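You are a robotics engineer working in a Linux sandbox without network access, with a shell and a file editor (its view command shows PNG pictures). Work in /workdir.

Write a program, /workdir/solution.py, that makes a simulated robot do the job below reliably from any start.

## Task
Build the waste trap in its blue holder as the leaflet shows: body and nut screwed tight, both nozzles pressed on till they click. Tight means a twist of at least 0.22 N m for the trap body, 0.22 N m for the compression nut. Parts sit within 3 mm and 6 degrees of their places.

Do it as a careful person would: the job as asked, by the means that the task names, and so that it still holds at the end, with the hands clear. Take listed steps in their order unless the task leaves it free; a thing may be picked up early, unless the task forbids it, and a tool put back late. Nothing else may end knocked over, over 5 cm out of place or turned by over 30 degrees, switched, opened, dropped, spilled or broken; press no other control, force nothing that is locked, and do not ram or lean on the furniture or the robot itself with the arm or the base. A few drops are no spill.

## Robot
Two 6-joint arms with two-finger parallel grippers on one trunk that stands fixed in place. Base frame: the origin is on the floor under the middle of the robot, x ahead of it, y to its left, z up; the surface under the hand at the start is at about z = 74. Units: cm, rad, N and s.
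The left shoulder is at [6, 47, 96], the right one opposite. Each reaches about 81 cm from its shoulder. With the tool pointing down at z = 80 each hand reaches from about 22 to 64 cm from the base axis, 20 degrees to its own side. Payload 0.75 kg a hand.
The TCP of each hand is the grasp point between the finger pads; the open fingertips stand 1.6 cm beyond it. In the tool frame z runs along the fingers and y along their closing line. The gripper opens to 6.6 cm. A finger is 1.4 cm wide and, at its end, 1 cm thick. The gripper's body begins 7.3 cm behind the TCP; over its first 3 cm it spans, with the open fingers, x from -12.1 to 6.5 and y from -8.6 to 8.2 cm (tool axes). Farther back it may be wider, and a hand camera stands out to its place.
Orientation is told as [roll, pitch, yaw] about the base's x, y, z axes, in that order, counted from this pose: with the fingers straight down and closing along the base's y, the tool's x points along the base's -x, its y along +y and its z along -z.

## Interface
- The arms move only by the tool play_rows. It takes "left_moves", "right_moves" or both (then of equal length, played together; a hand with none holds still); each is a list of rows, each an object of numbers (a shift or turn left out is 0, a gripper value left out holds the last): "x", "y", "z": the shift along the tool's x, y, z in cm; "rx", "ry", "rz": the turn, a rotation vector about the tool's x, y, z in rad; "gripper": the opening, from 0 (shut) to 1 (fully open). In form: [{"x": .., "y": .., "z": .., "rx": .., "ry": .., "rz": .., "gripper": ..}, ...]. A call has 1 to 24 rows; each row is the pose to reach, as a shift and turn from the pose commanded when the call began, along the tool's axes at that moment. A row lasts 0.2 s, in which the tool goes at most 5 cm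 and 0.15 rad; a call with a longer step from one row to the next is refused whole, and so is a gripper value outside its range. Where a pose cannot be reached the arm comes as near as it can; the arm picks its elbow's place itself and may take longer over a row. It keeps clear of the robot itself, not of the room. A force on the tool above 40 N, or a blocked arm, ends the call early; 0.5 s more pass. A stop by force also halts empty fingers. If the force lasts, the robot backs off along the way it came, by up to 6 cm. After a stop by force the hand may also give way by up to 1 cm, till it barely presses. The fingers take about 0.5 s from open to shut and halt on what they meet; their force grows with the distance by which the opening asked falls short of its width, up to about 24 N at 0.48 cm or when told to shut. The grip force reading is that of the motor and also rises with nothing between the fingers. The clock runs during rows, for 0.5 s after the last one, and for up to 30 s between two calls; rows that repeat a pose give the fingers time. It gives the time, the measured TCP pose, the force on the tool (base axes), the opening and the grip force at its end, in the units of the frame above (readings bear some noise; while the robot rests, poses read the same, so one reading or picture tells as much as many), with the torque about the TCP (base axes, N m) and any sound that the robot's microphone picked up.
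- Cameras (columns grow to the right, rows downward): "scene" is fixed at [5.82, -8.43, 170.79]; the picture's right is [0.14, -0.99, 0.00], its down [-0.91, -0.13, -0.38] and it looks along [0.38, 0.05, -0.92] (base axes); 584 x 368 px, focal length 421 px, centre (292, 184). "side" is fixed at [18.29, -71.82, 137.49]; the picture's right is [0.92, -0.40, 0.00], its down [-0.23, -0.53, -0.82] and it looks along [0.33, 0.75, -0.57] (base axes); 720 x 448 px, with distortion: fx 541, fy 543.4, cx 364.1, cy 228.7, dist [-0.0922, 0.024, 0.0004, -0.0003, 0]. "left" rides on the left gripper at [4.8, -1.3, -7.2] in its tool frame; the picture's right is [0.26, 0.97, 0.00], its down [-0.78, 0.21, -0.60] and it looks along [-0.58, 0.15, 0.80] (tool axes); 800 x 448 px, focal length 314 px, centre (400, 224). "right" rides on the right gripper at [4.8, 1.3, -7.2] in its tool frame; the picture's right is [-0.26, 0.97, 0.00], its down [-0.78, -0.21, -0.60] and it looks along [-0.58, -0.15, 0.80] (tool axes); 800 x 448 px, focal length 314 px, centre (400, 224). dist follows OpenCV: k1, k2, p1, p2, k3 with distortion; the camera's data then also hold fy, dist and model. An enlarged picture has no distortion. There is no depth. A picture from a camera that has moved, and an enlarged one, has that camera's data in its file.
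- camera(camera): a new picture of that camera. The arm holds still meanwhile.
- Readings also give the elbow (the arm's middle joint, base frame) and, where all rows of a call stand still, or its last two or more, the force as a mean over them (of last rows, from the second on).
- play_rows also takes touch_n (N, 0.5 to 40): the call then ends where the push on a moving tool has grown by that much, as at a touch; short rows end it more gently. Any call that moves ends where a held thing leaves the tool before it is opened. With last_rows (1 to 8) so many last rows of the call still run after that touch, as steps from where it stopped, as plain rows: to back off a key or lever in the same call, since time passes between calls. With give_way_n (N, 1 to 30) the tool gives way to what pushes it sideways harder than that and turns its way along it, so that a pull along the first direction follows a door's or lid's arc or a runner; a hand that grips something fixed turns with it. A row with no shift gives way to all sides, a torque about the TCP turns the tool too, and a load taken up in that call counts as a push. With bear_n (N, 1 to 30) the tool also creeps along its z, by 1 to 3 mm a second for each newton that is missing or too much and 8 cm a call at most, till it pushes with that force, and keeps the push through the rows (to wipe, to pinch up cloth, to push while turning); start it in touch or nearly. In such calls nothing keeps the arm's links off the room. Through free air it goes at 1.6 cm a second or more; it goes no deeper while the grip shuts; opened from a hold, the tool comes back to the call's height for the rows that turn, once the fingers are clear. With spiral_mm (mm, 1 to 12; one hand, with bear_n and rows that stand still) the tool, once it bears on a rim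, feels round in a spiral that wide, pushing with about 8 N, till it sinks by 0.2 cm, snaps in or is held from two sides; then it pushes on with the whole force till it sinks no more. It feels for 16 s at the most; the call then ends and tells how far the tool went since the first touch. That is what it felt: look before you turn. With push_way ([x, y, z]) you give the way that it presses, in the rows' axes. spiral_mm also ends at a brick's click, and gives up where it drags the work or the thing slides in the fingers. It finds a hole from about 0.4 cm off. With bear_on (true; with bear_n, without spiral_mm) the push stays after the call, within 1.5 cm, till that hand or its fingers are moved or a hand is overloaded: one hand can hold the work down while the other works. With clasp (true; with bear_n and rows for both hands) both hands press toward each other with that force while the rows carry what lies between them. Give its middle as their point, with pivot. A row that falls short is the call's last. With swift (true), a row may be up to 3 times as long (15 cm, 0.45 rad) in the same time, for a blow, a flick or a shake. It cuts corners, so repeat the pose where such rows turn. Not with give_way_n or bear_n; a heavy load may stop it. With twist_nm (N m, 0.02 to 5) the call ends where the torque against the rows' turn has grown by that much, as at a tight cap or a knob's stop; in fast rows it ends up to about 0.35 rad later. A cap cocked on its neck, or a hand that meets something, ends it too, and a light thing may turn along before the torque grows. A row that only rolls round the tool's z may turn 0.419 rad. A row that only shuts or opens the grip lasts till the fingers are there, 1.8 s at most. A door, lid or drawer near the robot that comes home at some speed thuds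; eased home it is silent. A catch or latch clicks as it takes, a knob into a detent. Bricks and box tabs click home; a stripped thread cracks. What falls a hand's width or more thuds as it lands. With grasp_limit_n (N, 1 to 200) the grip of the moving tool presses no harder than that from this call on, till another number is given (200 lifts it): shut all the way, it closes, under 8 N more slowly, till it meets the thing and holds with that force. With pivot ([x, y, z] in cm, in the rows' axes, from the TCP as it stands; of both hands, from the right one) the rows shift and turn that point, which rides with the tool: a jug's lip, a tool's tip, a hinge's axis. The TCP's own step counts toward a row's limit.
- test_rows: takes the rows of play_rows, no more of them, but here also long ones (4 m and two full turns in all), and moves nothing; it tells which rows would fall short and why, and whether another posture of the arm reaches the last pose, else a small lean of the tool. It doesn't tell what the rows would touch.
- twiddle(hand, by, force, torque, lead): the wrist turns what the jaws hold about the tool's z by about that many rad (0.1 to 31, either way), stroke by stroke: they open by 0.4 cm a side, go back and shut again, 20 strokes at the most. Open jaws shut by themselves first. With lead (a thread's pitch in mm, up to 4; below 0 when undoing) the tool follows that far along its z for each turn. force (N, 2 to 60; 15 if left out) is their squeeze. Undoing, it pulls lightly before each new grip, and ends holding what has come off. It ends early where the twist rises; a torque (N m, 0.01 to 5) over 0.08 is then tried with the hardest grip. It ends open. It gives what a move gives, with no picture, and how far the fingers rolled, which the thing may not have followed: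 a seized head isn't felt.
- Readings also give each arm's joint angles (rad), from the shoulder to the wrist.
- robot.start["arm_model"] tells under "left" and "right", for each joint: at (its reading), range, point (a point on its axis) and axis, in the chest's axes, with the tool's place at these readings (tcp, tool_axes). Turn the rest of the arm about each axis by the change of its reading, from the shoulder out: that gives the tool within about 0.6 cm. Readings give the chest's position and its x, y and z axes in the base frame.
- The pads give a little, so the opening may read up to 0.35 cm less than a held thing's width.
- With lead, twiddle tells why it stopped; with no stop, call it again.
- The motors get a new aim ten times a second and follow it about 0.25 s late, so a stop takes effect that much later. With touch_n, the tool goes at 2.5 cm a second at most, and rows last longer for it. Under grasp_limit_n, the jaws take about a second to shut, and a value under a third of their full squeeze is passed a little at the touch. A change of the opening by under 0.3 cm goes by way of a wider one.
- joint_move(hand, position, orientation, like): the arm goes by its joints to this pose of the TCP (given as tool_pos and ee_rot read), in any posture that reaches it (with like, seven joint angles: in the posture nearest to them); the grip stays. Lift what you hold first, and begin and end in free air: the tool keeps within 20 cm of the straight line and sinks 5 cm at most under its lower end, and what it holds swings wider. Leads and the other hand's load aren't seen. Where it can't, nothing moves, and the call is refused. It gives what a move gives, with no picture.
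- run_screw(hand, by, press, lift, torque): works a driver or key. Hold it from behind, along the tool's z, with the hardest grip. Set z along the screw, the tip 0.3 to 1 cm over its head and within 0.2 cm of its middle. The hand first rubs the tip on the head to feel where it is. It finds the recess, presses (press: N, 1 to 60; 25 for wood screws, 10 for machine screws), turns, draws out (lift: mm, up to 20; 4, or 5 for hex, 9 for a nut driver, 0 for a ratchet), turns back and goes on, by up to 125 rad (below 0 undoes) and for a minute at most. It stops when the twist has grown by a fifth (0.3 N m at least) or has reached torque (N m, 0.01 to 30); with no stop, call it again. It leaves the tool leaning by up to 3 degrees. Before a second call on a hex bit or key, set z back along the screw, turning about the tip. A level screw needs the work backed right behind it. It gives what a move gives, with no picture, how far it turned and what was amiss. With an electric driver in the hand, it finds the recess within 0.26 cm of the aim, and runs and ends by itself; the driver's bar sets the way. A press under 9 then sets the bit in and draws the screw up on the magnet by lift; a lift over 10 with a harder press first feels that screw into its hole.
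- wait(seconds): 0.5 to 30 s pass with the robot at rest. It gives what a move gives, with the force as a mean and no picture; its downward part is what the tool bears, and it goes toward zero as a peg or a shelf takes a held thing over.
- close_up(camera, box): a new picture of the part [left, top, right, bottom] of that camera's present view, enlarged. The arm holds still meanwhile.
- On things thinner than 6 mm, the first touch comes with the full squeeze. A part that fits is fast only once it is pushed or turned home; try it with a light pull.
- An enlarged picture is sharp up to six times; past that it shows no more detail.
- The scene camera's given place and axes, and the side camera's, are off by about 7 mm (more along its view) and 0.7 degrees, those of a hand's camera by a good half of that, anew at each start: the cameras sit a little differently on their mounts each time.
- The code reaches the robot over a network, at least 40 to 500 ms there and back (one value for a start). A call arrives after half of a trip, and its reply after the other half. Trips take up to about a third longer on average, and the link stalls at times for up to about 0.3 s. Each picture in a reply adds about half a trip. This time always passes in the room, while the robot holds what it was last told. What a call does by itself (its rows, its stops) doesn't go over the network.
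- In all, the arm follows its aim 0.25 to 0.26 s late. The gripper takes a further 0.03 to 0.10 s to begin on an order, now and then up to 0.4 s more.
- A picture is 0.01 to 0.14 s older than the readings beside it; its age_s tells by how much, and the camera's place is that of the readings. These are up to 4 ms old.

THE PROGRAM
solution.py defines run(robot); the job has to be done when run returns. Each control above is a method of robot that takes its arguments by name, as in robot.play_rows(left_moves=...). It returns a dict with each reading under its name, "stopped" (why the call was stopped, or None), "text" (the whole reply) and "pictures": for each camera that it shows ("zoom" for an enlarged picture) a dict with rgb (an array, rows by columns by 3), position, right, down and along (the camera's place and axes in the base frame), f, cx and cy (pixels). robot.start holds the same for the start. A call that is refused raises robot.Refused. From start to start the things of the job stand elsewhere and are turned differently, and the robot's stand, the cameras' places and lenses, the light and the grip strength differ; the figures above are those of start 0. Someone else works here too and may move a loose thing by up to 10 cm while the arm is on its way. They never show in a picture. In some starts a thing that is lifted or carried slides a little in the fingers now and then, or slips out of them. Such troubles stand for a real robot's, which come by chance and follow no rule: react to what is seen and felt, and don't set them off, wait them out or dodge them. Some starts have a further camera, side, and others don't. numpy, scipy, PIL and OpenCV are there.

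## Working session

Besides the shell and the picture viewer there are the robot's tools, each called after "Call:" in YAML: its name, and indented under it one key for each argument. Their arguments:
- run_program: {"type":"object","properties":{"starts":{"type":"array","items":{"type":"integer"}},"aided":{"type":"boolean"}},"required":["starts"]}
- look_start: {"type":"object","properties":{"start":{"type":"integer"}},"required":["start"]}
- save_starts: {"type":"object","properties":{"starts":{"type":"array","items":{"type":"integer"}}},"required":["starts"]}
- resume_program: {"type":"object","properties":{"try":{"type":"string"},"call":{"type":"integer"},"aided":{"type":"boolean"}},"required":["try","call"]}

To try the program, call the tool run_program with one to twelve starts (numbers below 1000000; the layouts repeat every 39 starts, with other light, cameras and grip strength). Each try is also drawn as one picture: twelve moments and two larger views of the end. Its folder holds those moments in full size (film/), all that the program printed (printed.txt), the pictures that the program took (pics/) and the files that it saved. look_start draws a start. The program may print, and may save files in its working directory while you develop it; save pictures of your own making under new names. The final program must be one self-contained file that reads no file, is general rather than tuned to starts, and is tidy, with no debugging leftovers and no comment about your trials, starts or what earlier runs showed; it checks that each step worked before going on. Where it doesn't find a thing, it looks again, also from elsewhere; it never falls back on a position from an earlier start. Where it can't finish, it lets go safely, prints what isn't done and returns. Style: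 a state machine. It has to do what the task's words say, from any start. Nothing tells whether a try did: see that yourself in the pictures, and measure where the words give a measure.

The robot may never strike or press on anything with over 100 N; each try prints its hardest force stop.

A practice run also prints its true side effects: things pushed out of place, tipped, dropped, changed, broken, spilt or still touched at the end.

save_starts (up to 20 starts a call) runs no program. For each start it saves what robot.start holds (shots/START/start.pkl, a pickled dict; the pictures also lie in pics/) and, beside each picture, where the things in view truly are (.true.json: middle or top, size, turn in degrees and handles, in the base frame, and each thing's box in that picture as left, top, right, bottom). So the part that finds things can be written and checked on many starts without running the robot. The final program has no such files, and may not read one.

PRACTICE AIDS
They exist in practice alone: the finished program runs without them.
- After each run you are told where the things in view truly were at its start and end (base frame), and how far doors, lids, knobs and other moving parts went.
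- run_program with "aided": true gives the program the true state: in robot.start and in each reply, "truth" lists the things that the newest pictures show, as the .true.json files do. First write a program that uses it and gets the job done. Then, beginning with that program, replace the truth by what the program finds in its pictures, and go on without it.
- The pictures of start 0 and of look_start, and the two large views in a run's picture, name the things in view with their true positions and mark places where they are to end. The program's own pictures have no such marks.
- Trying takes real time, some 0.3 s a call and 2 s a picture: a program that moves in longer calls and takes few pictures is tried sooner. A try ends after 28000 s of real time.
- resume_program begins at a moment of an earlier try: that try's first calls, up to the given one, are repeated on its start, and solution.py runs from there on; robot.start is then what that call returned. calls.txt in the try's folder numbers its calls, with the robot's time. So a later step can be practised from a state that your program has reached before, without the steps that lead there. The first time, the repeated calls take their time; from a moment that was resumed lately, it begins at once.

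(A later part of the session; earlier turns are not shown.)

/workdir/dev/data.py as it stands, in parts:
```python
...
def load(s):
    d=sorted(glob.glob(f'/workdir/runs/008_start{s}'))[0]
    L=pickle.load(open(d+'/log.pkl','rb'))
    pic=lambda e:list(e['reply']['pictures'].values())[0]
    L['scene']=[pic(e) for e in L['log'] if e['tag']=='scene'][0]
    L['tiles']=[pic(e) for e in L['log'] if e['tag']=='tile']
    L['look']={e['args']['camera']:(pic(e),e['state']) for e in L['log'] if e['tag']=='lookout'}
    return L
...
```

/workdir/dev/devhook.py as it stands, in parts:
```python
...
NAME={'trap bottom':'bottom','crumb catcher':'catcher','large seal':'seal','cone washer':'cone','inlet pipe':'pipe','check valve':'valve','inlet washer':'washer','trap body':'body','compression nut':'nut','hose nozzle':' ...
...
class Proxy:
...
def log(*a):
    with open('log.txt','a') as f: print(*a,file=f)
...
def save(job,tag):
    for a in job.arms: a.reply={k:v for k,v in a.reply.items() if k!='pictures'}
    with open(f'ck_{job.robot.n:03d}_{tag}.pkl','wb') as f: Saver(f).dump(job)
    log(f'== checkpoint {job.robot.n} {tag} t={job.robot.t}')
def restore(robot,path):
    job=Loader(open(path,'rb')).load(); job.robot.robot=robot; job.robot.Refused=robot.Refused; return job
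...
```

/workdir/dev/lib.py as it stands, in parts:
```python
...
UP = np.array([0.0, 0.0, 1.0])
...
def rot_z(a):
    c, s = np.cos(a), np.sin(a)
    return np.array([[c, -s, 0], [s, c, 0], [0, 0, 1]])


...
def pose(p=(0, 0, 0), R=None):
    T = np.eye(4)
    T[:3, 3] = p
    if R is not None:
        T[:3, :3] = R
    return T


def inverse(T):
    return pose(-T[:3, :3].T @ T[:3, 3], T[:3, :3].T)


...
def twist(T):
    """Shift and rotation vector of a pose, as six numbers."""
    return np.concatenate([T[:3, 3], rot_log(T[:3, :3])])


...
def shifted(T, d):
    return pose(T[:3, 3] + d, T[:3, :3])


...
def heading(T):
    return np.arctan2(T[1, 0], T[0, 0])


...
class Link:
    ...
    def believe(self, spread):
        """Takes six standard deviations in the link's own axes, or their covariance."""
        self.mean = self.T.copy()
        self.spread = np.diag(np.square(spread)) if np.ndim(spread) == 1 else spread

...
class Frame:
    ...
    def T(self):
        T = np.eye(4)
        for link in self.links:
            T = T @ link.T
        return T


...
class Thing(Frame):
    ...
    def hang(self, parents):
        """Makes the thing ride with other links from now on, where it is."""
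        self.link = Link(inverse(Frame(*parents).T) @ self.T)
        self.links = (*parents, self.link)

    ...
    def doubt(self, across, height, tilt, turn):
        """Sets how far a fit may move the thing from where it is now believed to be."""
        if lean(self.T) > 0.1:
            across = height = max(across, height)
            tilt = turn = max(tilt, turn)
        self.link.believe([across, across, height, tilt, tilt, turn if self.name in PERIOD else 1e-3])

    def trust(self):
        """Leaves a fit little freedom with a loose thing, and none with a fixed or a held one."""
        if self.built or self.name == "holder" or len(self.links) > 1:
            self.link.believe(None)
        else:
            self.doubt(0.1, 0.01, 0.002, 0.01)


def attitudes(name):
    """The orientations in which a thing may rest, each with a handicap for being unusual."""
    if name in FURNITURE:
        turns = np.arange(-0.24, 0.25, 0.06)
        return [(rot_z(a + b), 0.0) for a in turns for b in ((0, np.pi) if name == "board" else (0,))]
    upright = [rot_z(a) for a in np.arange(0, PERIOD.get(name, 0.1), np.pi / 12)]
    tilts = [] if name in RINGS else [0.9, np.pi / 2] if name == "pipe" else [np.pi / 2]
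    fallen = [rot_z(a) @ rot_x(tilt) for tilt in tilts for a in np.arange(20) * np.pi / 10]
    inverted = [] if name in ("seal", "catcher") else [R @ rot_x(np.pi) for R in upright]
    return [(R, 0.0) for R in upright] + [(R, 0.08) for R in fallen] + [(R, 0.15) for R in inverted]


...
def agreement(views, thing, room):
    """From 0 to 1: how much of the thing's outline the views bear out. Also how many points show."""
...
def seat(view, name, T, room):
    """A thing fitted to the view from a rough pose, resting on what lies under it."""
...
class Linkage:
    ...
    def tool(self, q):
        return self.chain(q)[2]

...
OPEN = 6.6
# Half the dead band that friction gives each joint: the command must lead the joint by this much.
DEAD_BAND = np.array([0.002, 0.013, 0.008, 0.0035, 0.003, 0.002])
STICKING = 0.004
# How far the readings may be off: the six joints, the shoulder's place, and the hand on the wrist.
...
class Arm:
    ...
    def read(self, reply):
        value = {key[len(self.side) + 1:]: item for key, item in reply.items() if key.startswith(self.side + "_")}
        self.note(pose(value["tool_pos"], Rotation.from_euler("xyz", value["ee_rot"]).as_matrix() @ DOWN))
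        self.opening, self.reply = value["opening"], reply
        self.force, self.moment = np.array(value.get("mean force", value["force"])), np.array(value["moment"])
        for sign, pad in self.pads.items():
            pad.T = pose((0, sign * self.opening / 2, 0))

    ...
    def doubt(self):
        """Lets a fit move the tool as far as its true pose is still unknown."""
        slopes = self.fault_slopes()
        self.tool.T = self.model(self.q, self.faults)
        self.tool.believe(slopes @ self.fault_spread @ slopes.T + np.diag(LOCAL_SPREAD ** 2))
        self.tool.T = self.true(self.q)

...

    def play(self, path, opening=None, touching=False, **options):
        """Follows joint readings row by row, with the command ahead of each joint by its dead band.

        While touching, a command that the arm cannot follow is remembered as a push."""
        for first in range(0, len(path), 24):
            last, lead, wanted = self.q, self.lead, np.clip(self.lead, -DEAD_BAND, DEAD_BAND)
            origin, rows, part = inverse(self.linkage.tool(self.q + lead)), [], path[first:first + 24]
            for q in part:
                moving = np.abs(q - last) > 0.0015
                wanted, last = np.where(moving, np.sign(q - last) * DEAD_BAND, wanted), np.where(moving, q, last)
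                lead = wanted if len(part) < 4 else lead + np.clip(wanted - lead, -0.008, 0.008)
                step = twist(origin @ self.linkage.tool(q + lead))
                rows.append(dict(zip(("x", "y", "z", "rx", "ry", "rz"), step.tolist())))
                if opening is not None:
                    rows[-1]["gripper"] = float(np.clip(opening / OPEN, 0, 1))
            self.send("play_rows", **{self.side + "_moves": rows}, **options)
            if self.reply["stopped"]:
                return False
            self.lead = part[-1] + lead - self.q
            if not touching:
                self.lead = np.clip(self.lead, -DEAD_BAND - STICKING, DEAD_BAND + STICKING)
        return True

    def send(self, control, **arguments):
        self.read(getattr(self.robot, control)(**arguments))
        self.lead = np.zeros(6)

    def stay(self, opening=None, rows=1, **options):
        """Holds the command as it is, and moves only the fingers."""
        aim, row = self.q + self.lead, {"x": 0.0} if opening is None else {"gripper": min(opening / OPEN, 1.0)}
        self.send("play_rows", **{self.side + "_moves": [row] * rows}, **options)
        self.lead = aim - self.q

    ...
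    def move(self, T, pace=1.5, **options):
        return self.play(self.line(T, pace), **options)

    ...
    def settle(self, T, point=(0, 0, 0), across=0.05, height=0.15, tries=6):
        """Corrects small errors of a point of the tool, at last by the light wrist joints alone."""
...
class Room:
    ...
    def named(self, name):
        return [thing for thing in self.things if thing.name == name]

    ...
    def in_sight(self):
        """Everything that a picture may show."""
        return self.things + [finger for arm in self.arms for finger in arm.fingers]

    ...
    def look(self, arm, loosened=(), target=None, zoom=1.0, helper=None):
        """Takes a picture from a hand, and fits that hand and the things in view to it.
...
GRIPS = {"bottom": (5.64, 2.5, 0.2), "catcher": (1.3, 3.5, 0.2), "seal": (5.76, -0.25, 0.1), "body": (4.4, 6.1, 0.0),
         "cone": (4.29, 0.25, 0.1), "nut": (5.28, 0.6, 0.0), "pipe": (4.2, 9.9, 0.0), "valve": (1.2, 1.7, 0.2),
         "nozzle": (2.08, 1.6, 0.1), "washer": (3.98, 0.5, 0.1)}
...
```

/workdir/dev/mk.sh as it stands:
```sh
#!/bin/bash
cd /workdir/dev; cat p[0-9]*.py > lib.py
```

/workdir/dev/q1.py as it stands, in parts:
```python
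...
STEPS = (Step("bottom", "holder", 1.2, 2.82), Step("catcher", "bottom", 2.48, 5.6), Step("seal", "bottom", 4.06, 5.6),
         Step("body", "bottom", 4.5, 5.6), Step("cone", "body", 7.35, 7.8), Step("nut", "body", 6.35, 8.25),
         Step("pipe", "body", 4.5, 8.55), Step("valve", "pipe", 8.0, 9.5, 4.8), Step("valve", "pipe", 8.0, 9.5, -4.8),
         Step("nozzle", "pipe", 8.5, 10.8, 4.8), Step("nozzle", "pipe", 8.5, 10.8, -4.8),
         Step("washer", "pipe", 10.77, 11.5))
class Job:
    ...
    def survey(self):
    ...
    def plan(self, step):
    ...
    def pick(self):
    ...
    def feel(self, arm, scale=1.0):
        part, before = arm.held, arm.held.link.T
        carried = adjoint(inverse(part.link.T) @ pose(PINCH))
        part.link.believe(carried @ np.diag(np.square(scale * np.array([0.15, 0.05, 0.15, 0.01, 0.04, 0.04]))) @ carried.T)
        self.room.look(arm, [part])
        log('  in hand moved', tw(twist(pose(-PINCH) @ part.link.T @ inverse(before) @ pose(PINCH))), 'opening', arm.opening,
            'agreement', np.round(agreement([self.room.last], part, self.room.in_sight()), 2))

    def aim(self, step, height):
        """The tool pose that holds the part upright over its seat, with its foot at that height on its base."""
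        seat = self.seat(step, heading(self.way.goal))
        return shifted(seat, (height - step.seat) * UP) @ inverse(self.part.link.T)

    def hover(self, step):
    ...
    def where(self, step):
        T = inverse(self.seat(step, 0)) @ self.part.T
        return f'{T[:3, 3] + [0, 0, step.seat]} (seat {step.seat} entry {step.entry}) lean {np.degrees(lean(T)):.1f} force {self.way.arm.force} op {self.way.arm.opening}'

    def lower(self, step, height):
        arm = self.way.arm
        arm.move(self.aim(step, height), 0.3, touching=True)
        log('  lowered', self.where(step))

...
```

Call:
run_program:
  starts: [2,3,19,9]
  aided: true

```text
start 2: the program ran to its end; ended at 772 s after 468 calls; force stops 0; side effects: none; picture: runs/014_start2/film.png
truly, at the start (base frame, cm): trap bottom middle [34.1, 14.0, 76.8], turned 10.0 degrees; crumb catcher middle [44.2, 15.7, 76.5], turned -27.0 degrees; large seal middle [58.5, 6.0, 75.8], turned -90.0 degrees; cone washer middle [50.8, -5.8, 74.4], turned 82.0 degrees; inlet pipe middle [48.1, -16.1, 79.7], turned 170.0 degrees; check valve middle [33.3, -8.1, 75.4], turned 124.0 degrees; check valve middle [33.1, -0.5, 75.4], turned 132.0 degrees; inlet washer middle [36.2, -22.1, 74.6], turned 16.0 degrees; trap body middle [46.0, 6.8, 77.9], turned -19.0 degrees; compression nut middle [53.4, -34.1, 75.1], turned 16.0 degrees; hose nozzle middle [35.2, 4.9, 76.2], turned -33.0 degrees; hose nozzle middle [40.4, -33.4, 76.2], turned 91.0 degrees; white jet middle [33.7, 24.4, 74.6], turned -90.0 degrees; hub nut middle [40.0, 25.0, 74.9], turned -90.0 degrees; cloth rail middle [39.9, -47.7, 74.7], turned -90.0 degrees; bearing washer middle [48.0, 25.8, 75.7], turned -90.0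 degrees
truly, at the end (base frame, cm): trap bottom middle [34.1, 14.0, 76.8], turned 10.0 degrees; crumb catcher middle [44.2, 15.7, 76.5], turned -27.0 degrees; large seal middle [58.5, 6.0, 75.8], turned -90.0 degrees; cone washer middle [50.8, -5.8, 74.4], turned 82.0 degrees; inlet pipe middle [48.1, -16.1, 79.7], turned 170.0 degrees; check valve middle [33.3, -8.1, 75.4], turned 124.0 degrees; check valve middle [33.1, -0.5, 75.4], turned 132.0 degrees; inlet washer middle [36.2, -22.1, 74.6], turned 16.0 degrees; trap body middle [46.0, 6.8, 77.9], turned -19.0 degrees; compression nut middle [53.4, -34.1, 75.1], turned 16.0 degrees; hose nozzle middle [35.2, 4.9, 76.2], turned -33.0 degrees; hose nozzle middle [40.4, -33.4, 76.2], turned 91.0 degrees; orange jet middle [33.7, 38.5, 74.8], turned -90.0 degrees; orange jet middle [33.7, 33.8, 74.8], turned -90.0 degrees; drain valve middle [40.0, 37.0, 75.1], turned -90.0 degrees; white jet middle [33.7, 29.1, 74.6], turned -90.0 degrees

start 3: the program ran to its end; ended at 769 s after 468 calls; force stops 0; side effects: none; picture: runs/014_start3/film.png
truly, at the start (base frame, cm): trap bottom middle [33.7, -4.9, 76.8], turned -118.0 degrees; crumb catcher middle [46.5, 5.5, 76.5], turned 73.0 degrees; large seal middle [58.5, 6.0, 75.8], turned -90.0 degrees; cone washer middle [65.0, -11.6, 74.4], turned -104.0 degrees; inlet pipe middle [60.2, -27.2, 80.5], turned 32.0 degrees; check valve middle [52.5, 4.0, 75.4], turned -174.0 degrees; check valve middle [49.7, -9.4, 75.4], turned 55.0 degrees; inlet washer middle [33.7, 3.8, 74.6], turned 84.0 degrees; trap body middle [35.6, 12.1, 77.9], turned -160.0 degrees; compression nut middle [34.1, -23.3, 75.1], turned -146.0 degrees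; hose nozzle middle [46.6, -31.0, 76.2], turned 16.0 degrees; hose nozzle middle [43.2, -22.4, 76.2], turned -22.0 degrees; white jet middle [33.7, 24.4, 74.6], turned -90.0 degrees; hub nut middle [40.0, 25.0, 74.9], turned -90.0 degrees; white jet middle [33.7, 29.1, 74.6], turned -90.0 degrees; bearing washer middle [48.0, 25.8, 75.7], turned -90.0 degrees
truly, at the end (base frame, cm): trap bottom middle [33.7, -4.9, 76.8], turned -118.0 degrees; crumb catcher middle [46.5, 5.5, 76.5], turned 73.0 degrees; large seal middle [58.5, 6.0, 75.8], turned -90.0 degrees; cone washer middle [65.0, -11.6, 74.4], turned -104.0 degrees; inlet pipe middle [60.2, -27.2, 80.5], turned 32.0 degrees; check valve middle [52.5, 4.0, 75.4], turned -174.0 degrees; check valve middle [49.7, -9.4, 75.4], turned 55.0 degrees; inlet washer middle [33.7, 3.8, 74.6], turned 84.0 degrees; trap body middle [35.6, 12.1, 77.9], turned -160.0 degrees; compression nut middle [34.1, -23.3, 75.1], turned -146.0 degrees; hose nozzle middle [46.6, -31.0, 76.2], turned 16.0 degrees; hose nozzle middle [43.2, -22.4, 76.2], turned -22.0 degrees; orange jet middle [33.7, 38.5, 74.8], turned -90.0 degrees; orange jet middle [33.7, 33.8, 74.8], turned -90.0 degrees; drain valve middle [40.0, 37.0, 75.1], turned -90.0 degrees; white jet middle [33.7, 29.1, 74.6], turned -90.0 degrees

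start 19: the program ran to its end; ended at 791 s after 468 calls; force stops 0; side effects: none; picture: runs/014_start19/film.png
truly, at the start (base frame, cm): trap bottom middle [33.3, 7.0, 76.8], turned -96.0 degrees; crumb catcher middle [34.3, 16.9, 76.5], turned -114.0 degrees; large seal middle [61.7, 12.1, 75.8], turned -89.0 degrees; cone washer middle [37.2, -14.1, 74.4], turned 104.0 degrees; inlet pipe middle [49.1, -18.3, 79.7], turned -178.0 degrees; check valve middle [40.5, 15.2, 75.4], turned 28.0 degrees; check valve middle [31.9, -8.8, 75.4], turned -96.0 degrees; inlet washer middle [47.8, -5.1, 74.8], turned 146.0 degrees; trap body middle [49.4, 14.4, 77.9], turned -97.0 degrees; compression nut middle [33.9, -22.9, 75.1], turned 18.0 degrees; hose nozzle middle [50.1, 2.2, 76.2], turned -56.0 degrees; hose nozzle middle [51.1, -26.1, 76.2], turned -90.0 degrees; cloth rail middle [39.9, -37.7, 74.7], turned -90.0 degrees; caddy frame middle [55.5, -41.0, 77.0], turned -93.0 degrees; white jet middle [33.7, 34.4, 74.6], turned -90.0 degrees; drip dish middle [38.5, -60.5, 75.8], turned -90.0 degrees
truly, at the end (base frame, cm): trap bottom middle [33.3, 7.0, 76.8], turned -96.0 degrees; crumb catcher middle [34.3, 16.9, 76.5], turned -114.0 degrees; large seal middle [61.7, 12.1, 75.8], turned -89.0 degrees; cone washer middle [37.2, -14.1, 74.4], turned 104.0 degrees; inlet pipe middle [49.1, -18.3, 79.7], turned -178.0 degrees; check valve middle [40.5, 15.2, 75.4], turned 28.0 degrees; check valve middle [31.9, -8.8, 75.4], turned -96.0 degrees; inlet washer middle [47.8, -5.1, 74.8], turned 146.0 degrees; trap body middle [49.4, 14.4, 77.9], turned -97.0 degrees; compression nut middle [33.9, -22.9, 75.1], turned 18.0 degrees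; hose nozzle middle [50.1, 2.2, 76.2], turned -56.0 degrees; hose nozzle middle [51.1, -26.1, 76.2], turned -90.0 degrees; orange jet middle [33.7, 43.8, 74.8], turned -90.0 degrees; orange jet middle [33.7, 48.5, 74.8], turned -90.0 degrees; white jet middle [33.7, 39.1, 74.6], turned -90.0 degrees; white jet middle [33.7, 34.4, 74.6], turned -90.0 degrees

start 9: the program ran to its end; ended at 863 s after 468 calls; force stops 0; side effects: none; picture: runs/014_start9/film.png
truly, at the start (base frame, cm): trap bottom middle [36.2, 21.3, 76.8], turned -161.0 degrees; crumb catcher middle [49.0, 34.2, 76.5], turned 162.0 degrees; large seal middle [56.7, 21.6, 75.8], turned -87.0 degrees; cone washer middle [42.5, -6.2, 74.4], turned 16.0 degrees; inlet pipe middle [55.1, -11.0, 80.5], turned -161.0 degrees; check valve middle [33.3, -11.9, 75.4], turned 131.0 degrees; check valve middle [38.5, -13.4, 75.4], turned -99.0 degrees; inlet washer middle [52.9, 4.3, 75.0], turned -33.0 degrees; trap body middle [45.8, 23.9, 77.9], turned -72.0 degrees; compression nut middle [32.3, 9.3, 75.1], turned 178.0 degrees; hose nozzle middle [65.4, 15.3, 76.2], turned -171.0 degrees; hose nozzle middle [33.9, -3.8, 76.2], turned 112.0 degrees; white jet middle [33.7, 39.4, 74.6], turned -90.0 degrees; hub nut middle [40.0, 40.0, 74.9], turned -90.0 degrees; parts board middle [57.4, 6.7, 75.5], turned -87.0 degrees; bearing washer middle [48.0, 40.8, 75.7], turned -90.0 degrees
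truly, at the end (base frame, cm): trap bottom middle [36.2, 21.3, 76.8], turned -161.0 degrees; crumb catcher middle [49.0, 34.2, 76.5], turned 162.0 degrees; large seal middle [56.7, 21.6, 75.8], turned -87.0 degrees; cone washer middle [42.5, -6.2, 74.4], turned 16.0 degrees; inlet pipe middle [55.1, -11.0, 80.5], turned -161.0 degrees; check valve middle [33.3, -11.9, 75.4], turned 131.0 degrees; check valve middle [38.5, -13.4, 75.4], turned -99.0 degrees; inlet washer middle [52.9, 4.3, 75.0], turned -33.0 degrees; trap body middle [45.8, 23.9, 77.9], turned -72.0 degrees; compression nut middle [32.3, 9.3, 75.1], turned 178.0 degrees; hose nozzle middle [65.4, 15.3, 76.2], turned -171.0 degrees; hose nozzle middle [33.9, -3.8, 76.2], turned 112.0 degrees; white jet middle [33.7, 44.1, 74.6], turned -90.0 degrees; orange jet middle [33.7, 48.8, 74.8], turned -90.0 degrees; white jet middle [33.7, 39.4, 74.6], turned -90.0 degrees; orange jet middle [33.7, 53.5, 74.8], turned -90.0 degrees
```

```bash
cd /workdir; cat > /tmp/f.py <<'EOF'
import pickle,numpy as np,glob
np.set_printoptions(linewidth=220,suppress=True,precision=1)
O=sum([pickle.load(open(f,'rb')) for f in glob.glob('/workdir/runs/014_*/mv.pkl')],[])
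for key in sorted({o[:3] for o in O}):
    S=[o for o in O if o[:3]==key]; m=np.array([o[4] for o in S])*10; q=np.array([o[5] for o in S])*1e3
    print(np.array(key),len(S),'lat rms',np.sqrt((m[...,:2]**2).sum(-1).mean(0)),'z rms',np.sqrt((m[...,2]**2).mean(0)),'drift',np.sqrt(((m[:,1]-m[:,0])**2).mean(0)),np.sqrt(((m[:,5]-m[:,4])**2).mean(0)))
    for p in(.3,1.):
        k=[o[3]==p for o in S]; print('      pace',p,'first mean',m[k,0].mean(0),'sd',m[k,0].std(0),'q mean',q[k,0].mean(0),'sd',q[k,0].std(0))
EOF
python3 /tmp/f.py
```

```text
[0. 0. 0.] 24 lat rms [3.  2.9 1.5 1.4 1.5 1.5] z rms [7.9 7.4 2.7 2.1 1.7 1.7] drift [0.2 0.1 0.7] [0.2 0.1 0.4]
      pace 0.3 first mean [ 2.6 -0.3  7.5] sd [1.1 1.1 5.1] q mean [  1.6  -5.7 -15.9  -0.8   8.5  -1.7] sd [ 2.2 10.3  7.7  6.2  5.6  5.1]
      pace 1.0 first mean [ 2.5 -0.3  5.8] sd [0.9 1.  3.4] q mean [  1.5  -1.8 -16.3  -1.2   9.4  -0.3] sd [1.6 2.8 7.6 2.1 6.  4.1]
[0. 1. 1.] 20 lat rms [3.  2.8 1.1 0.9 1.  0.9] z rms [7.4 7.  2.9 2.  2.  2. ] drift [0.2 0.1 0.4] [0.2 0.1 0.3]
      pace 0.3 first mean [3.  0.5 8. ] sd [1.1 0.8 3. ] q mean [  0.2  -7.3 -14.6  -1.5   7.1   2.1] sd [1.5 7.  4.7 4.5 2.9 4.2]
      pace 1.0 first mean [2.3 0.1 5.1] sd [1.  0.5 2.9] q mean [ -0.   -2.7 -12.5   0.9   6.5   1.3] sd [1.1 3.4 6.3 1.8 5.  2.8]
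[0. 3. 1.] 44 lat rms [2.6 2.5 1.5 1.3 1.3 1.3] z rms [7.  6.7 3.1 2.3 1.7 1.6] drift [0.2 0.1 0.3] [0.1 0.1 0.3]
      pace 0.3 first mean [2.2 0.2 7.5] sd [0.7 1.2 2.3] q mean [  0.3  -8.1 -11.6  -0.4   6.4   0.3] sd [2.2 5.7 4.  5.6 3.8 3.8]
      pace 1.0 first mean [2.1 0.4 5.2] sd [0.9 1.1 2.9] q mean [  0.1  -3.  -12.1   0.2   6.5  -0.3] sd [2.1 4.2 4.4 2.3 4.2 3.1]
[0.6 0.  0. ] 32 lat rms [1.4 1.3 1.1 1.  1.  0.9] z rms [4.3 3.9 2.4 2.  1.5 1.3] drift [0.3 0.2 0.8] [0.3 0.1 0.4]
      pace 0.3 first mean [ 0.7 -0.   3.7] sd [0.8 1.  2.7] q mean [ 0.3 -3.5 -6.5 -0.1  5.2  0.6] sd [1.7 5.7 5.2 3.4 5.2 4. ]
      pace 1.0 first mean [ 0.5 -0.1  3.6] sd [0.9 0.8 1.8] q mean [ 0.2 -4.2 -5.4 -1.   4.9  0.9] sd [1.6 4.  4.9 1.8 5.7 2.9]
[0.6 1.  1. ] 28 lat rms [1.3 1.2 0.9 0.8 0.8 0.8] z rms [3.  3.  2.3 2.3 2.4 2.4] drift [0.2 0.  0.2] [0.1 0.1 0.1]
      pace 0.3 first mean [0.5 0.2 1.3] sd [1.1 0.5 2.8] q mean [-0.7 -1.4 -2.3  1.6  1.  -0.7] sd [1.3 6.2 4.6 3.2 2.8 2.5]
      pace 1.0 first mean [ 0.6 -0.   1.8] sd [0.9 0.5 2.4] q mean [-0.8 -1.8 -3.4  1.4  2.2 -0.4] sd [1.2 5.5 3.2 2.7 2.8 2.9]
[0.6 3.  1. ] 28 lat rms [1.5 1.5 1.4 1.2 1.2 1.2] z rms [3.1 3.1 2.5 2.2 2.1 2.2] drift [0.2 0.2 0.3] [0.1 0.  0.2]
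      pace 0.3 first mean [-0.   0.1  2.1] sd [0.8 1.6 2.3] q mean [ 0.5 -4.1 -0.2  0.6  1.1 -1.3] sd [1.8 3.8 3.3 4.4 3.2 3.1]
      pace 1.0 first mean [ 0.4 -0.1  2.3] sd [0.8 1.  2. ] q mean [ 0.3 -4.4 -0.4  0.7 -0.2 -0.8] sd [1.2 3.3 3.5 2.1 3.7 1.7]
[1. 0. 0.] 24 lat rms [1.2 1.2 0.9 0.9 0.8 0.9] z rms [2.7 2.6 1.4 1.  1.1 1.2] drift [0.3 0.2 0.8] [0.5 0.2 0.5]
      pace 0.3 first mean [-0.4  0.2  0.8] sd [1.  0.6 2.7] q mean [-1.1 -2.8  1.9  0.8  0.1  0.6] sd [1.7 5.8 6.7 3.3 5.7 3.1]
      pace 1.0 first mean [-0.1 -0.1  1.1] sd [0.8 0.6 2.3] q mean [-1.2 -2.1 -0.4  0.4  1.1 -0.2] sd [1.  2.5 8.2 2.1 6.9 2.8]
[1. 1. 1.] 36 lat rms [1.5 1.4 1.  1.  1.3 1.3] z rms [2.8 2.7 2.4 2.3 2.2 2.2] drift [0.3 0.1 0.3] [0.3 0.1 0.1]
      pace 0.3 first mean [-0.1 -0.1 -1.1] sd [1.2 0.6 2.7] q mean [-0.5  2.4 -0.4  1.4  0.1  0.4] sd [1.4 5.3 4.7 3.5 3.1 3.7]
      pace 1.0 first mean [ 0.4  0.2 -0.1] sd [1.5 0.6 2.6] q mean [ 0.1  1.6 -1.7  1.6  0.4  0.2] sd [0.9 5.  4.3 2.9 2.5 3. ]
[1. 3. 1.] 20 lat rms [1.2 1.2 1.3 1.1 1.1 1.1] z rms [1.4 1.2 1.4 1.  0.9 0.8] drift [0.2 0.1 0.2] [0.1 0.1 0.2]
      pace 0.3 first mean [ 0.1  0.5 -0.9] sd [0.9 0.8 1. ] q mean [-0.6  2.4 -0.9  1.2  0.1 -1.8] sd [0.9 2.7 5.2 3.  3.8 3.1]
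      pace 1.0 first mean [ 0.5  0.4 -0.9] sd [0.7 0.5 1.1] q mean [-0.3  3.4 -2.4  1.1  0.1 -0.7] sd [0.5 3.6 4.5 2.9 3.7 2.4]
```

```bash
cd /workdir/dev; python3 - <<'EOF'
s=open('p7_arm.py').read()
i=s.index('    def play(self'); j=s.index('    def send(self')
s=s[:i]+'''    def play(self, path, opening=None, touching=False, **options):
        """Follows joint readings row by row, with the command ahead of each joint by its dead band.

        In free air the command then falls back, so that the joints rest. In touch it stays as a push."""
        last, lead, wanted, commands = self.q, self.lead, np.clip(self.lead, -DEAD_BAND, DEAD_BAND), []
        for q in path:
            moving = np.abs(q - last) > 0.0015
            wanted, last = np.where(moving, np.sign(q - last) * DEAD_BAND, wanted), np.where(moving, q, last)
            lead = wanted if len(path) < 4 else lead + np.clip(wanted - lead, -0.008, 0.008)
            commands.append(q + lead)
        if path and not touching:
            commands += [commands[-1], commands[-1], path[-1]]
        through = self.command(commands, opening, **options)
        if not touching:
            self.lead = np.clip(self.lead, -DEAD_BAND, DEAD_BAND)
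        return through

    def command(self, commands, opening=None, **options):
        """Sends joint commands as they are, and tells whether they all ran."""
        for first in range(0, len(commands), 24):
            origin, part = inverse(self.linkage.tool(self.q + self.lead)), commands[first:first + 24]
            grip = {} if opening is None else {"gripper": min(opening / OPEN, 1.0)}
            rows = [dict(zip(("x", "y", "z", "rx", "ry", "rz"), twist(origin @ self.linkage.tool(q)).tolist()), **grip)
                    for q in part]
            self.send("play_rows", **{self.side + "_moves": rows}, **options)
            if self.reply["stopped"]:
                return False
            self.lead = part[-1] - self.q
        return True

'''+s[j:]
s=s.replace("DEAD_BAND = np.array([0.002, 0.013, 0.008, 0.0035, 0.003, 0.002])\nSTICKING = 0.004","DEAD_BAND = np.array([0.002, 0.012, 0.007, 0.003, 0.003, 0.002])")
open('p7_arm.py','w').write(s)
EOF
cat > e11.py <<'EOF'
@guarded
def run(robot):
    job=restore(robot,'/workdir/runs/013_start19/ck_035_bottom_hover.pkl'); step=STEPS[0]; arm=job.way.arm; s=arm.side
    def st(tag): log(tag,job.where(step),'lead',arm.lead*1e3,'moment',arm.moment)
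    st('start')
    for dx,dy in((0,0),(.25,0),(0,.3),(-.35,.2)):
        log('offset',dx,dy)
        off=np.array([dx,dy,0])
        arm.move(shifted(job.aim(step,step.entry+.6),off),.6); arm.settle(shifted(job.aim(step,step.entry+.6),off),job.part.link.T[:3,3],.07,.3,3); st(' hover')
        for h in(step.entry-.3,step.entry-.9,step.seat-.3):
            arm.move(shifted(job.aim(step,h),off),.4,touching=True); st(f' to {h:.2f}')
        arm.stay(rows=3); st(' stay'); job.feel(arm,.5); st(' looked')
        arm.move(job.aim(step,step.entry+1.),.6)
    for dx,dy in((0,0),(.35,0),(-.3,.3)):
        log('spiral',dx,dy); off=np.array([dx,dy,0])
        job.feel(arm,.5)
        arm.move(shifted(job.aim(step,step.entry+.4),off),.6); arm.settle(shifted(job.aim(step,step.entry+.4),off),job.part.link.T[:3,3],.07,.3,3); st(' hover'); t=job.robot.t
        arm.send('play_rows',**{s+'_moves':[{'x':0.}]*2},bear_n=6,spiral_mm=5,push_way=(arm.tool.T[:3,:3].T@-UP).tolist()); st(f' spiralled {job.robot.t-t:.1f}')
        job.feel(arm,.5); st(' looked')
        arm.move(job.aim(step,step.entry+1.),.6)
EOF
sh mk.sh; cat lib.py q1.py devhook.py e11.py > ../solution.py
```

```text
(no output)
```

Call:
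resume_program:
  try: "runs/013_start19"
  call: 35
  aided: true

```text
start 19: the program ran to its end; ended at 165 s after 55 calls; force stops 0; side effects: tp bowl is still touched; picture: runs/015_start19/film.png
truly, at the start (base frame, cm): trap bottom middle [33.3, 7.0, 76.8], turned -96.0 degrees; crumb catcher middle [34.3, 16.9, 76.5], turned -114.0 degrees; large seal middle [61.7, 12.1, 75.8], turned -89.0 degrees; cone washer middle [37.2, -14.1, 74.4], turned 104.0 degrees; inlet pipe middle [49.1, -18.3, 79.7], turned -178.0 degrees; check valve middle [40.5, 15.2, 75.4], turned 28.0 degrees; check valve middle [31.9, -8.8, 75.4], turned -96.0 degrees; inlet washer middle [47.8, -5.1, 74.8], turned 146.0 degrees; trap body middle [49.4, 14.4, 77.9], turned -97.0 degrees; compression nut middle [33.9, -22.9, 75.1], turned 18.0 degrees; hose nozzle middle [50.1, 2.2, 76.2], turned -56.0 degrees; hose nozzle middle [51.1, -26.1, 76.2], turned -90.0 degrees; cloth rail middle [39.9, -37.7, 74.7], turned -90.0 degrees; caddy frame middle [55.5, -41.0, 77.0], turned -93.0 degrees; white jet middle [33.7, 34.4, 74.6], turned -90.0 degrees; drip dish middle [38.5, -60.5, 75.8], turned -90.0 degrees
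truly, at the end (base frame, cm): trap bottom middle [41.3, 1.2, 79.8], turned -87.0 degrees; crumb catcher middle [34.3, 16.9, 76.5], turned -114.0 degrees; large seal middle [61.7, 12.1, 75.8], turned -89.0 degrees; cone washer middle [37.2, -14.1, 74.4], turned 104.0 degrees; inlet pipe middle [49.1, -18.3, 79.7], turned -178.0 degrees; check valve middle [40.5, 15.2, 75.4], turned 28.0 degrees; check valve middle [31.9, -8.8, 75.4], turned -96.0 degrees; inlet washer middle [47.8, -5.1, 74.8], turned 146.0 degrees; trap body middle [49.4, 14.4, 77.9], turned -97.0 degrees; compression nut middle [33.9, -22.9, 75.1], turned 18.0 degrees; hose nozzle middle [50.1, 2.2, 76.2], turned -56.0 degrees; hose nozzle middle [51.1, -26.1, 76.2], turned -90.0 degrees; parts board middle [62.1, -2.9, 75.5], turned -89.0 degrees; hub nut middle [40.0, 35.0, 74.9], turned -90.0 degrees; white jet middle [33.7, 34.4, 74.6], turned -90.0 degrees; bearing washer middle [48.0, 35.8, 75.7], turned -90.0 degrees
```

```bash
cd /workdir; cut -c1-260 runs/015_start19/log.txt | grep -v "  look "
```

```text
start [-0.05  0.05  3.24] (seat 1.2 entry 2.82) lean 0.2 force [-4.5  4.8  2. ] op 5.56 lead [ 1.84  8.99  1.36  3.24 -5.83  0.45] moment [ 0.29  0.09 -0.04]
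offset 0 0
 hover [-0.03  0.02  3.38] (seat 1.2 entry 2.82) lean 0.2 force [ 0.7 -0.8 -0.2] op 5.54 lead [ 1.12 -1.01  1.   -3.   -2.07 -0.63] moment [0.15 0.21 0.04]
 to 2.52 [0.08 0.02 2.55] (seat 1.2 entry 2.82) lean 0.3 force [ 0.3 -0.3  3.6] op 5.54 lead [ 2.98 14.84  1.69 -4.59  4.14 -0.3 ] moment [0.15 0.23 0.05]
 to 1.92 [0.16 0.04 2.4 ] (seat 1.2 entry 2.82) lean 0.2 force [-12.2  17.1   8.3] op 5.54 lead [  3.11  16.86   0.78   1.13 -15.9   -1.65] moment [-0.14  0.01 -0.06]
 to 0.90 [ 0.31 -0.09  2.31] (seat 1.2 entry 2.82) lean 0.7 force [-2.8  4.  21.6] op 5.54 lead [  4.31  35.24  10.86   5.17 -18.07   4.79] moment [ 0.27  0.27 -0.17]
 stay [ 0.29 -0.08  1.36] (seat 1.2 entry 2.82) lean 0.7 force [ 1.03 -0.39  7.59] op 5.54 lead [ 4.67 19.67  6.96  4.06  0.44 14.23] moment [ 0.17  0.11 -0.16]
  in hand moved [ 0.02  0.   -0.13] [ 0.1  2.  -0.3] opening 5.54 agreement [  0.5 320. ]
 looked [ 0.04 -0.01  1.5 ] (seat 1.2 entry 2.82) lean 1.4 force [ 1.03 -0.39  7.59] op 5.54 lead [ 2.12 22.52  2.69  5.51  2.49 10.44] moment [ 0.17  0.11 -0.16]
offset 0.25 0
 hover [0.25 0.   3.49] (seat 1.2 entry 2.82) lean 0.0 force [-0.2  0.2 -1.5] op 5.54 lead [-0.35  0.93 -2.06  1.28  2.19 -2.  ] moment [ 0.2   0.06 -0.03]
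 to 2.52 [ 0.31 -0.08  2.62] (seat 1.2 entry 2.82) lean 0.2 force [ 1.3 -1.3  4.1] op 5.54 lead [-0.86 12.54  8.8   2.92 -1.82 -5.68] moment [ 0.23  0.12 -0.05]
 to 1.92 [ 0.3  -0.07  2.55] (seat 1.2 entry 2.82) lean 0.2 force [-4.2  5.3 11.6] op 5.54 lead [ -1.32  21.91   9.96   3.86 -12.31  -3.87] moment [ 0.26  0.2  -0.08]
 to 0.90 [ 0.43 -0.26  2.48] (seat 1.2 entry 2.82) lean 0.7 force [-6.4  8.5 23.1] op 5.54 lead [ -1.77  36.26  15.35   2.77 -23.96   4.44] moment [ 0.29  0.25 -0.17]
 stay [ 0.43 -0.28  2.47] (seat 1.2 entry 2.82) lean 0.8 force [-6.26  7.44 22.  ] op 5.54 lead [ -2.25  36.96  13.26   3.36 -20.61   3.6 ] moment [ 0.31  0.31 -0.18]
  in hand moved [ 0.05  0.   -0.1 ] [0.  0.2 0.2] opening 5.54 agreement [  0.48 357.  ]
 looked [ 0.21 -0.23  2.61] (seat 1.2 entry 2.82) lean 0.7 force [-6.26  7.44 22.  ] op 5.54 lead [ -3.42  40.07   8.57   2.7  -18.83   3.69] moment [ 0.31  0.31 -0.18]
offset 0 0.3
 hover [0.03 0.33 3.24] (seat 1.2 entry 2.82) lean 0.2 force [ 1.6 -2.1 -2.9] op 5.54 lead [-0.05 -4.64  2.95  2.28 -1.01 -0.15] moment [-0.04  0.06  0.  ]
 to 2.52 [-0.01  0.24  2.72] (seat 1.2 entry 2.82) lean 0.1 force [ 0.3 -1.   4.2] op 5.54 lead [-0.6  15.25  7.85  2.21 -5.37  1.47] moment [ 0.24  0.06 -0.03]
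 to 1.92 [0.12 0.06 2.49] (seat 1.2 entry 2.82) lean 0.6 force [-2.   4.   6.3] op 5.54 lead [-0.98 20.54  9.56  0.51 -3.16  4.78] moment [ 0.18  0.13 -0.04]
 to 0.90 [0.13 0.05 1.32] (seat 1.2 entry 2.82) lean 0.8 force [-1.2 -0.7  3.9] op 5.54 lead [-1.38 19.73  5.06 -4.46  5.12  5.71] moment [ 0.06  0.02 -0.07]
 stay [0.16 0.04 1.2 ] (seat 1.2 entry 2.82) lean 0.7 force [-6.11  7.45  3.89] op 5.54 lead [-1.17 16.08  8.02 -4.1   4.66 11.45] moment [-0.27 -0.18 -0.02]
  in hand moved [ 0.01 -0.   -0.02] [ 0.1  0.1 -0.3] opening 5.54 agreement [  0.51 313.  ]
 looked [ 0.03 -0.    1.21] (seat 1.2 entry 2.82) lean 0.5 force [-6.11  7.45  3.89] op 5.54 lead [-3.01 17.6   5.47 -4.05  4.45  8.1 ] moment [-0.27 -0.18 -0.02]
offset -0.35 0.2
 hover [-0.32  0.21  3.23] (seat 1.2 entry 2.82) lean 0.1 force [ 3.4 -5.9 -1.7] op 5.54 lead [-0.18 -4.51  1.76  2.36  1.52 -2.  ] moment [-0.03  0.08  0.03]
 to 2.52 [-0.29  0.11  2.79] (seat 1.2 entry 2.82) lean 0.2 force [ 1.9 -3.9  5.4] op 5.54 lead [-0.51 15.65  8.98  3.58 -4.58 -3.12] moment [0.37 0.17 0.01]
 to 1.92 [0.   0.02 2.57] (seat 1.2 entry 2.82) lean 1.0 force [ 3.3 -3.6  6.5] op 5.54 lead [ 2.5  22.88  6.53  3.28  3.83 -1.22] moment [0.22 0.15 0.03]
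 to 0.90 [0.14 0.02 1.44] (seat 1.2 entry 2.82) lean 1.3 force [ 5.  -4.3  4.1] op 5.54 lead [ 5.45 21.57  4.12  8.08 11.92  4.03] moment [ 0.12  0.11 -0.02]
 stay [0.13 0.02 1.41] (seat 1.2 entry 2.82) lean 1.3 force [ 4.73 -4.52  3.94] op 5.54 lead [ 5.87 21.4   3.34  5.95 13.14  7.76] moment [0.08 0.16 0.  ]
  in hand moved [-0. -0. -0.] [-0.  -0.6  0. ] opening 5.54 agreement [  0.5 314. ]
 looked [ 0.03 -0.02  1.42] (seat 1.2 entry 2.82) lean 1.8 force [ 4.73 -4.52  3.94] op 5.54 lead [ 3.9  23.58 -0.37  7.09 13.38  3.96] moment [0.08 0.16 0.  ]
spiral 0 0
  in hand moved [ 0.01 -0.   -0.  ] [ 0.  -0.1 -0.1] opening 5.54 agreement [  0.48 358.  ]
 hover [ 0.01 -0.01  3.38] (seat 1.2 entry 2.82) lean 0.0 force [-2.4  3.6 -2.2] op 5.54 lead [-0.31 -0.22  1.42  1.13 -1.5  -2.  ] moment [-0.16 -0.07 -0.01]
   [74] play_rows: stopped in row 2 (left hand): it sank and bears again, or is held from two sides; the commanded pose is now the measured one | the left tool went since the first touch: [-0.07, 0.09, -1.37] stopped in row 2 (left hand): it sank and bears aga
 spiralled 7.7 [ 0.21 -0.03  1.2 ] (seat 1.2 entry 2.82) lean 0.6 force [-3.67  5.27  7.45] op 5.54 lead [0. 0. 0. 0. 0. 0.] moment [-0.23 -0.03  0.01]
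  in hand moved [-0.01  0.    0.  ] [-0.   0.5  0.1] opening 5.54 agreement [  0.51 314.  ]
 looked [ 0.06 -0.04  1.22] (seat 1.2 entry 2.82) lean 0.6 force [-3.67  5.27  7.45] op 5.54 lead [-1.63  2.28 -3.28  0.25  0.67 -1.82] moment [-0.23 -0.03  0.01]
spiral 0.35 0
  in hand moved [ 0.01  0.   -0.  ] [-0.   0.1  0.1] opening 5.54 agreement [  0.49 358.  ]
 hover [0.36 0.04 3.17] (seat 1.2 entry 2.82) lean 0.3 force [ 2.8 -3.   1. ] op 5.54 lead [ 0.3   0.16 -0.67  0.91 -0.42 -0.33] moment [0.1  0.21 0.03]
   [81] play_rows: stopped in row 2 (left hand): it sank and bears again, or is held from two sides; the commanded pose is now the measured one | the left tool went since the first touch: [-0.51, 0.27, -1.54] stopped in row 2 (left hand): it sank and bears aga
 spiralled 15.7 [ 0.19 -0.05  1.2 ] (seat 1.2 entry 2.82) lean 1.8 force [0.38 1.34 8.64] op 5.54 lead [0. 0. 0. 0. 0. 0.] moment [0.01 0.2  0.03]
  in hand moved [ 0.   -0.   -0.01] [-0.1  0.3  0.2] opening 5.54 agreement [  0.51 311.  ]
 looked [ 0.03 -0.07  1.23] (seat 1.2 entry 2.82) lean 1.5 force [0.38 1.34 8.64] op 5.54 lead [-2.01  2.1  -3.06  0.37  0.34 -2.77] moment [0.01 0.2  0.03]
spiral -0.3 0.3
  in hand moved [ 0.01 -0.   -0.  ] [-0.   0.1  0.1] opening 5.54 agreement [  0.49 356.  ]
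 hover [-0.34  0.35  2.93] (seat 1.2 entry 2.82) lean 0.3 force [ 7.  -8.8 -1.6] op 5.54 lead [ 1.16 -6.27  2.52 -3.   -1.36  2.  ] moment [0.11 0.22 0.05]
   [88] play_rows: stopped in row 2 (left hand): it sank and bears again, or is held from two sides; the commanded pose is now the measured one | the left tool went since the first touch: [0.0, -0.02, -1.21] stopped in row 2 (left hand): it sank and bears agai
 spiralled 4.2 [0.17 0.   1.17] (seat 1.2 entry 2.82) lean 1.2 force [ 0.91 -0.22  5.38] op 5.54 lead [0. 0. 0. 0. 0. 0.] moment [-0.07  0.06 -0.02]
  in hand moved [-0.01  0.    0.  ] [-0.   0.2  0. ] opening 5.54 agreement [  0.51 311.  ]
 looked [ 0.03 -0.03  1.22] (seat 1.2 entry 2.82) lean 1.0 force [ 0.91 -0.22  5.38] op 5.54 lead [-1.61  1.54 -2.16  0.35  0.66 -1.87] moment [-0.07  0.06 -0.02]
```

```bash
cd /workdir/dev; python3 - <<'EOF'
s=open('p5_find.py').read()
i=s.index('    def trust(self):'); j=s.index('def attitudes')
s=s[:i]+'''    def trust(self):
        """Leaves a fit little freedom with a loose thing, less with a built one, and none with the rest."""
        if self.built:
            self.doubt(0.03, 0.01, 0.003, 0.01)
        elif self.name == "holder" or len(self.links) > 1:
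            self.link.believe(None)
        else:
            self.doubt(0.1, 0.01, 0.002, 0.01)


'''+s[j:]
open('p5_find.py','w').write(s)
s=open('q1.py').read()
i=s.index('    def lower(self'); 
s=s[:i]+'''    def depth(self, step):
        return step.seat + (self.part.T[2, 3] - self.seat(step, 0)[2, 3])

    def spiral(self, step, force=6):
        arm = self.way.arm
        arm.send("play_rows", **{arm.side + "_moves": [{"x": 0.0}] * 2}, bear_n=force, spiral_mm=4,
                 push_way=(arm.tool.T[:3, :3].T @ -UP).tolist())
        log('  spiralled', self.where(step))

    def insert(self, step, rims):
        arm = self.way.arm
        for rim in rims:
            arm.move(self.aim(step, max(rim - 0.8, step.seat - 0.3)), 0.4, touching=True)
            log('  entered', self.where(step))
            if self.depth(step) > max(rim - 0.5, step.seat + 0.15):
                self.spiral(step)
        if self.depth(step) > step.seat + 0.15:
            arm.move(self.aim(step, step.seat - 0.3), 0.4, touching=True)
            log('  lowered', self.where(step))

    def release(self, step):
        arm, part, room = self.way.arm, self.part, self.room
        part.hang(room.named(step.base)[0].links)
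        arm.held = None
        arm.play([arm.q], touching=True)
        arm.stay(min(GRIPS[part.name][0] + 1.0, OPEN))
        arm.move(shifted(arm.tool.T, (part.solid.corners[:, 2].max() - GRIPS[part.name][1] + 2.5) * UP), 0.7)
        arm.stay(OPEN)
        part.link.T = pose((step.aside, 0, step.seat), rot_z(heading(part.link.T)))
        part.doubt(0.15, 0.3, 0.03, 0.05)
        room.look(arm, [part])
        part.built = True
        log('  released', self.where(step), 'agreement', np.round(agreement([room.last], part, room.in_sight()), 2))
        self.tell()

    def tell(self):
        log('  truth', [(NAME[u['name']], u['centre'], u['foot_top_z'], u['tilt'], u['yaw']) for u in self.robot.truth or [] if u['name'] in NAME and np.linalg.norm(u['centre'][:2]-self.room.holder.T[:2,3])<6])


'''
open('q1.py','w').write(s)
EOF
cat > e9.py <<'EOF'
@guarded
def run(robot):
    job=Job(Proxy(robot)); job.survey(); save(job,'survey')
    for step in STEPS[:3]:
        job.plan(step); job.pick(); job.hover(step); save(job,step.name+'_hover'); job.insert(step,[step.entry]); job.release(step); save(job,step.name)
    step=STEPS[3]
    job.plan(step); job.pick(); job.hover(step); save(job,step.name+'_hover'); arm=job.way.arm
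    arm.move(job.aim(step,step.entry-.7),.4,touching=True); log('  entered',job.where(step)); job.spiral(step); job.feel(arm,.5); log(job.where(step)); job.tell(); save(job,'body_low')
    job.part.hang([]); arm.held=None
    for k in range(5):
        arm.send('twiddle',hand=arm.side,by=3.0,force=20,torque=.3,lead=2.5); log(arm.tool.T[:3,3],arm.opening,job.robot.t)
        job.robot.camera(camera=arm.side); job.tell()
EOF
sh mk.sh; cat lib.py q1.py devhook.py e9.py > ../solution.py
```

```text
(no output)
```

Call:
run_program:
  starts: [19,3]
  aided: true

```text
start 19: the program ran to its end; ended at 345 s after 126 calls; force stops 2, the hardest at 40 N; side effects: none; picture: runs/016_start19/film.png
truly, at the start (base frame, cm): trap bottom middle [33.3, 7.0, 76.8], turned -96.0 degrees; crumb catcher middle [34.3, 16.9, 76.5], turned -114.0 degrees; large seal middle [61.7, 12.1, 75.8], turned -89.0 degrees; cone washer middle [37.2, -14.1, 74.4], turned 104.0 degrees; inlet pipe middle [49.1, -18.3, 79.7], turned -178.0 degrees; check valve middle [40.5, 15.2, 75.4], turned 28.0 degrees; check valve middle [31.9, -8.8, 75.4], turned -96.0 degrees; inlet washer middle [47.8, -5.1, 74.8], turned 146.0 degrees; trap body middle [49.4, 14.4, 77.9], turned -97.0 degrees; compression nut middle [33.9, -22.9, 75.1], turned 18.0 degrees; hose nozzle middle [50.1, 2.2, 76.2], turned -56.0 degrees; hose nozzle middle [51.1, -26.1, 76.2], turned -90.0 degrees; cloth rail middle [39.9, -37.7, 74.7], turned -90.0 degrees; caddy frame middle [55.5, -41.0, 77.0], turned -93.0 degrees; white jet middle [33.7, 34.4, 74.6], turned -90.0 degrees; drip dish middle [38.5, -60.5, 75.8], turned -90.0 degrees
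truly, at the end (base frame, cm): trap bottom middle [53.3, 0.6, 76.8], turned -85.0 degrees; crumb catcher middle [58.7, -4.3, 76.0], turned 93.0 degrees; large seal middle [39.1, -2.9, 76.4], turned 167.0 degrees; cone washer middle [37.2, -14.1, 74.4], turned 104.0 degrees; inlet pipe middle [49.1, -18.3, 79.7], turned -178.0 degrees; check valve middle [40.5, 15.2, 75.4], turned 28.0 degrees; check valve middle [31.9, -8.8, 75.4], turned -96.0 degrees; inlet washer middle [47.8, -5.1, 74.8], turned 146.0 degrees; trap body middle [40.1, 0.6, 80.7], turned 100.0 degrees; compression nut middle [33.9, -22.9, 75.1], turned 18.0 degrees; hose nozzle middle [56.7, 4.3, 76.2], turned -28.0 degrees; hose nozzle middle [51.1, -26.1, 76.2], turned -90.0 degrees; parts board middle [62.1, -2.9, 75.5], turned -89.0 degrees; hub nut middle [40.0, 35.0, 74.9], turned -90.0 degrees; white jet middle [33.7, 34.4, 74.6], turned -90.0 degrees; drip dish middle [38.5, -60.5, 75.8], turned -90.0 degrees

start 3: the program ran to its end; ended at 207 s after 94 calls; force stops 2, the hardest at 40 N; side effects: tp basket is still touched; picture: runs/016_start3/film.png
truly, at the start (base frame, cm): trap bottom middle [33.7, -4.9, 76.8], turned -118.0 degrees; crumb catcher middle [46.5, 5.5, 76.5], turned 73.0 degrees; large seal middle [58.5, 6.0, 75.8], turned -90.0 degrees; cone washer middle [65.0, -11.6, 74.4], turned -104.0 degrees; inlet pipe middle [60.2, -27.2, 80.5], turned 32.0 degrees; check valve middle [52.5, 4.0, 75.4], turned -174.0 degrees; check valve middle [49.7, -9.4, 75.4], turned 55.0 degrees; inlet washer middle [33.7, 3.8, 74.6], turned 84.0 degrees; trap body middle [35.6, 12.1, 77.9], turned -160.0 degrees; compression nut middle [34.1,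 -23.3, 75.1], turned -146.0 degrees; hose nozzle middle [46.6, -31.0, 76.2], turned 16.0 degrees; hose nozzle middle [43.2, -22.4, 76.2], turned -22.0 degrees; white jet middle [33.7, 24.4, 74.6], turned -90.0 degrees; hub nut middle [40.0, 25.0, 74.9], turned -90.0 degrees; white jet middle [33.7, 29.1, 74.6], turned -90.0 degrees; bearing washer middle [48.0, 25.8, 75.7], turned -90.0 degrees
truly, at the end (base frame, cm): trap bottom middle [53.3, -1.3, 77.2], turned -104.0 degrees; crumb catcher middle [42.6, -10.2, 85.7], turned 76.0 degrees; large seal middle [57.0, 3.8, 75.4], turned -80.0 degrees; cone washer middle [65.2, -11.6, 74.4], turned -103.0 degrees; inlet pipe middle [60.6, -28.2, 80.5], turned 32.0 degrees; check valve middle [52.5, 4.0, 75.4], turned -174.0 degrees; check valve middle [49.7, -9.4, 75.4], turned 55.0 degrees; inlet washer middle [33.7, 3.8, 74.6], turned 84.0 degrees; trap body middle [35.6, 12.1, 77.9], turned -160.0 degrees; compression nut middle [34.1, -23.3, 75.1], turned -146.0 degrees; hose nozzle middle [46.6, -31.0, 76.2], turned 16.0 degrees; hose nozzle middle [43.2, -22.4, 76.2], turned -22.0 degrees; parts board middle [59.2, -10.0, 75.5], turned -90.0 degrees; hub nut middle [40.0, 25.0, 74.9], turned -90.0 degrees; white jet middle [33.7, 24.4, 74.6], turned -90.0 degrees; leaflet middle [79.5, -13.5, 87.3], turned -89.0 degrees
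```

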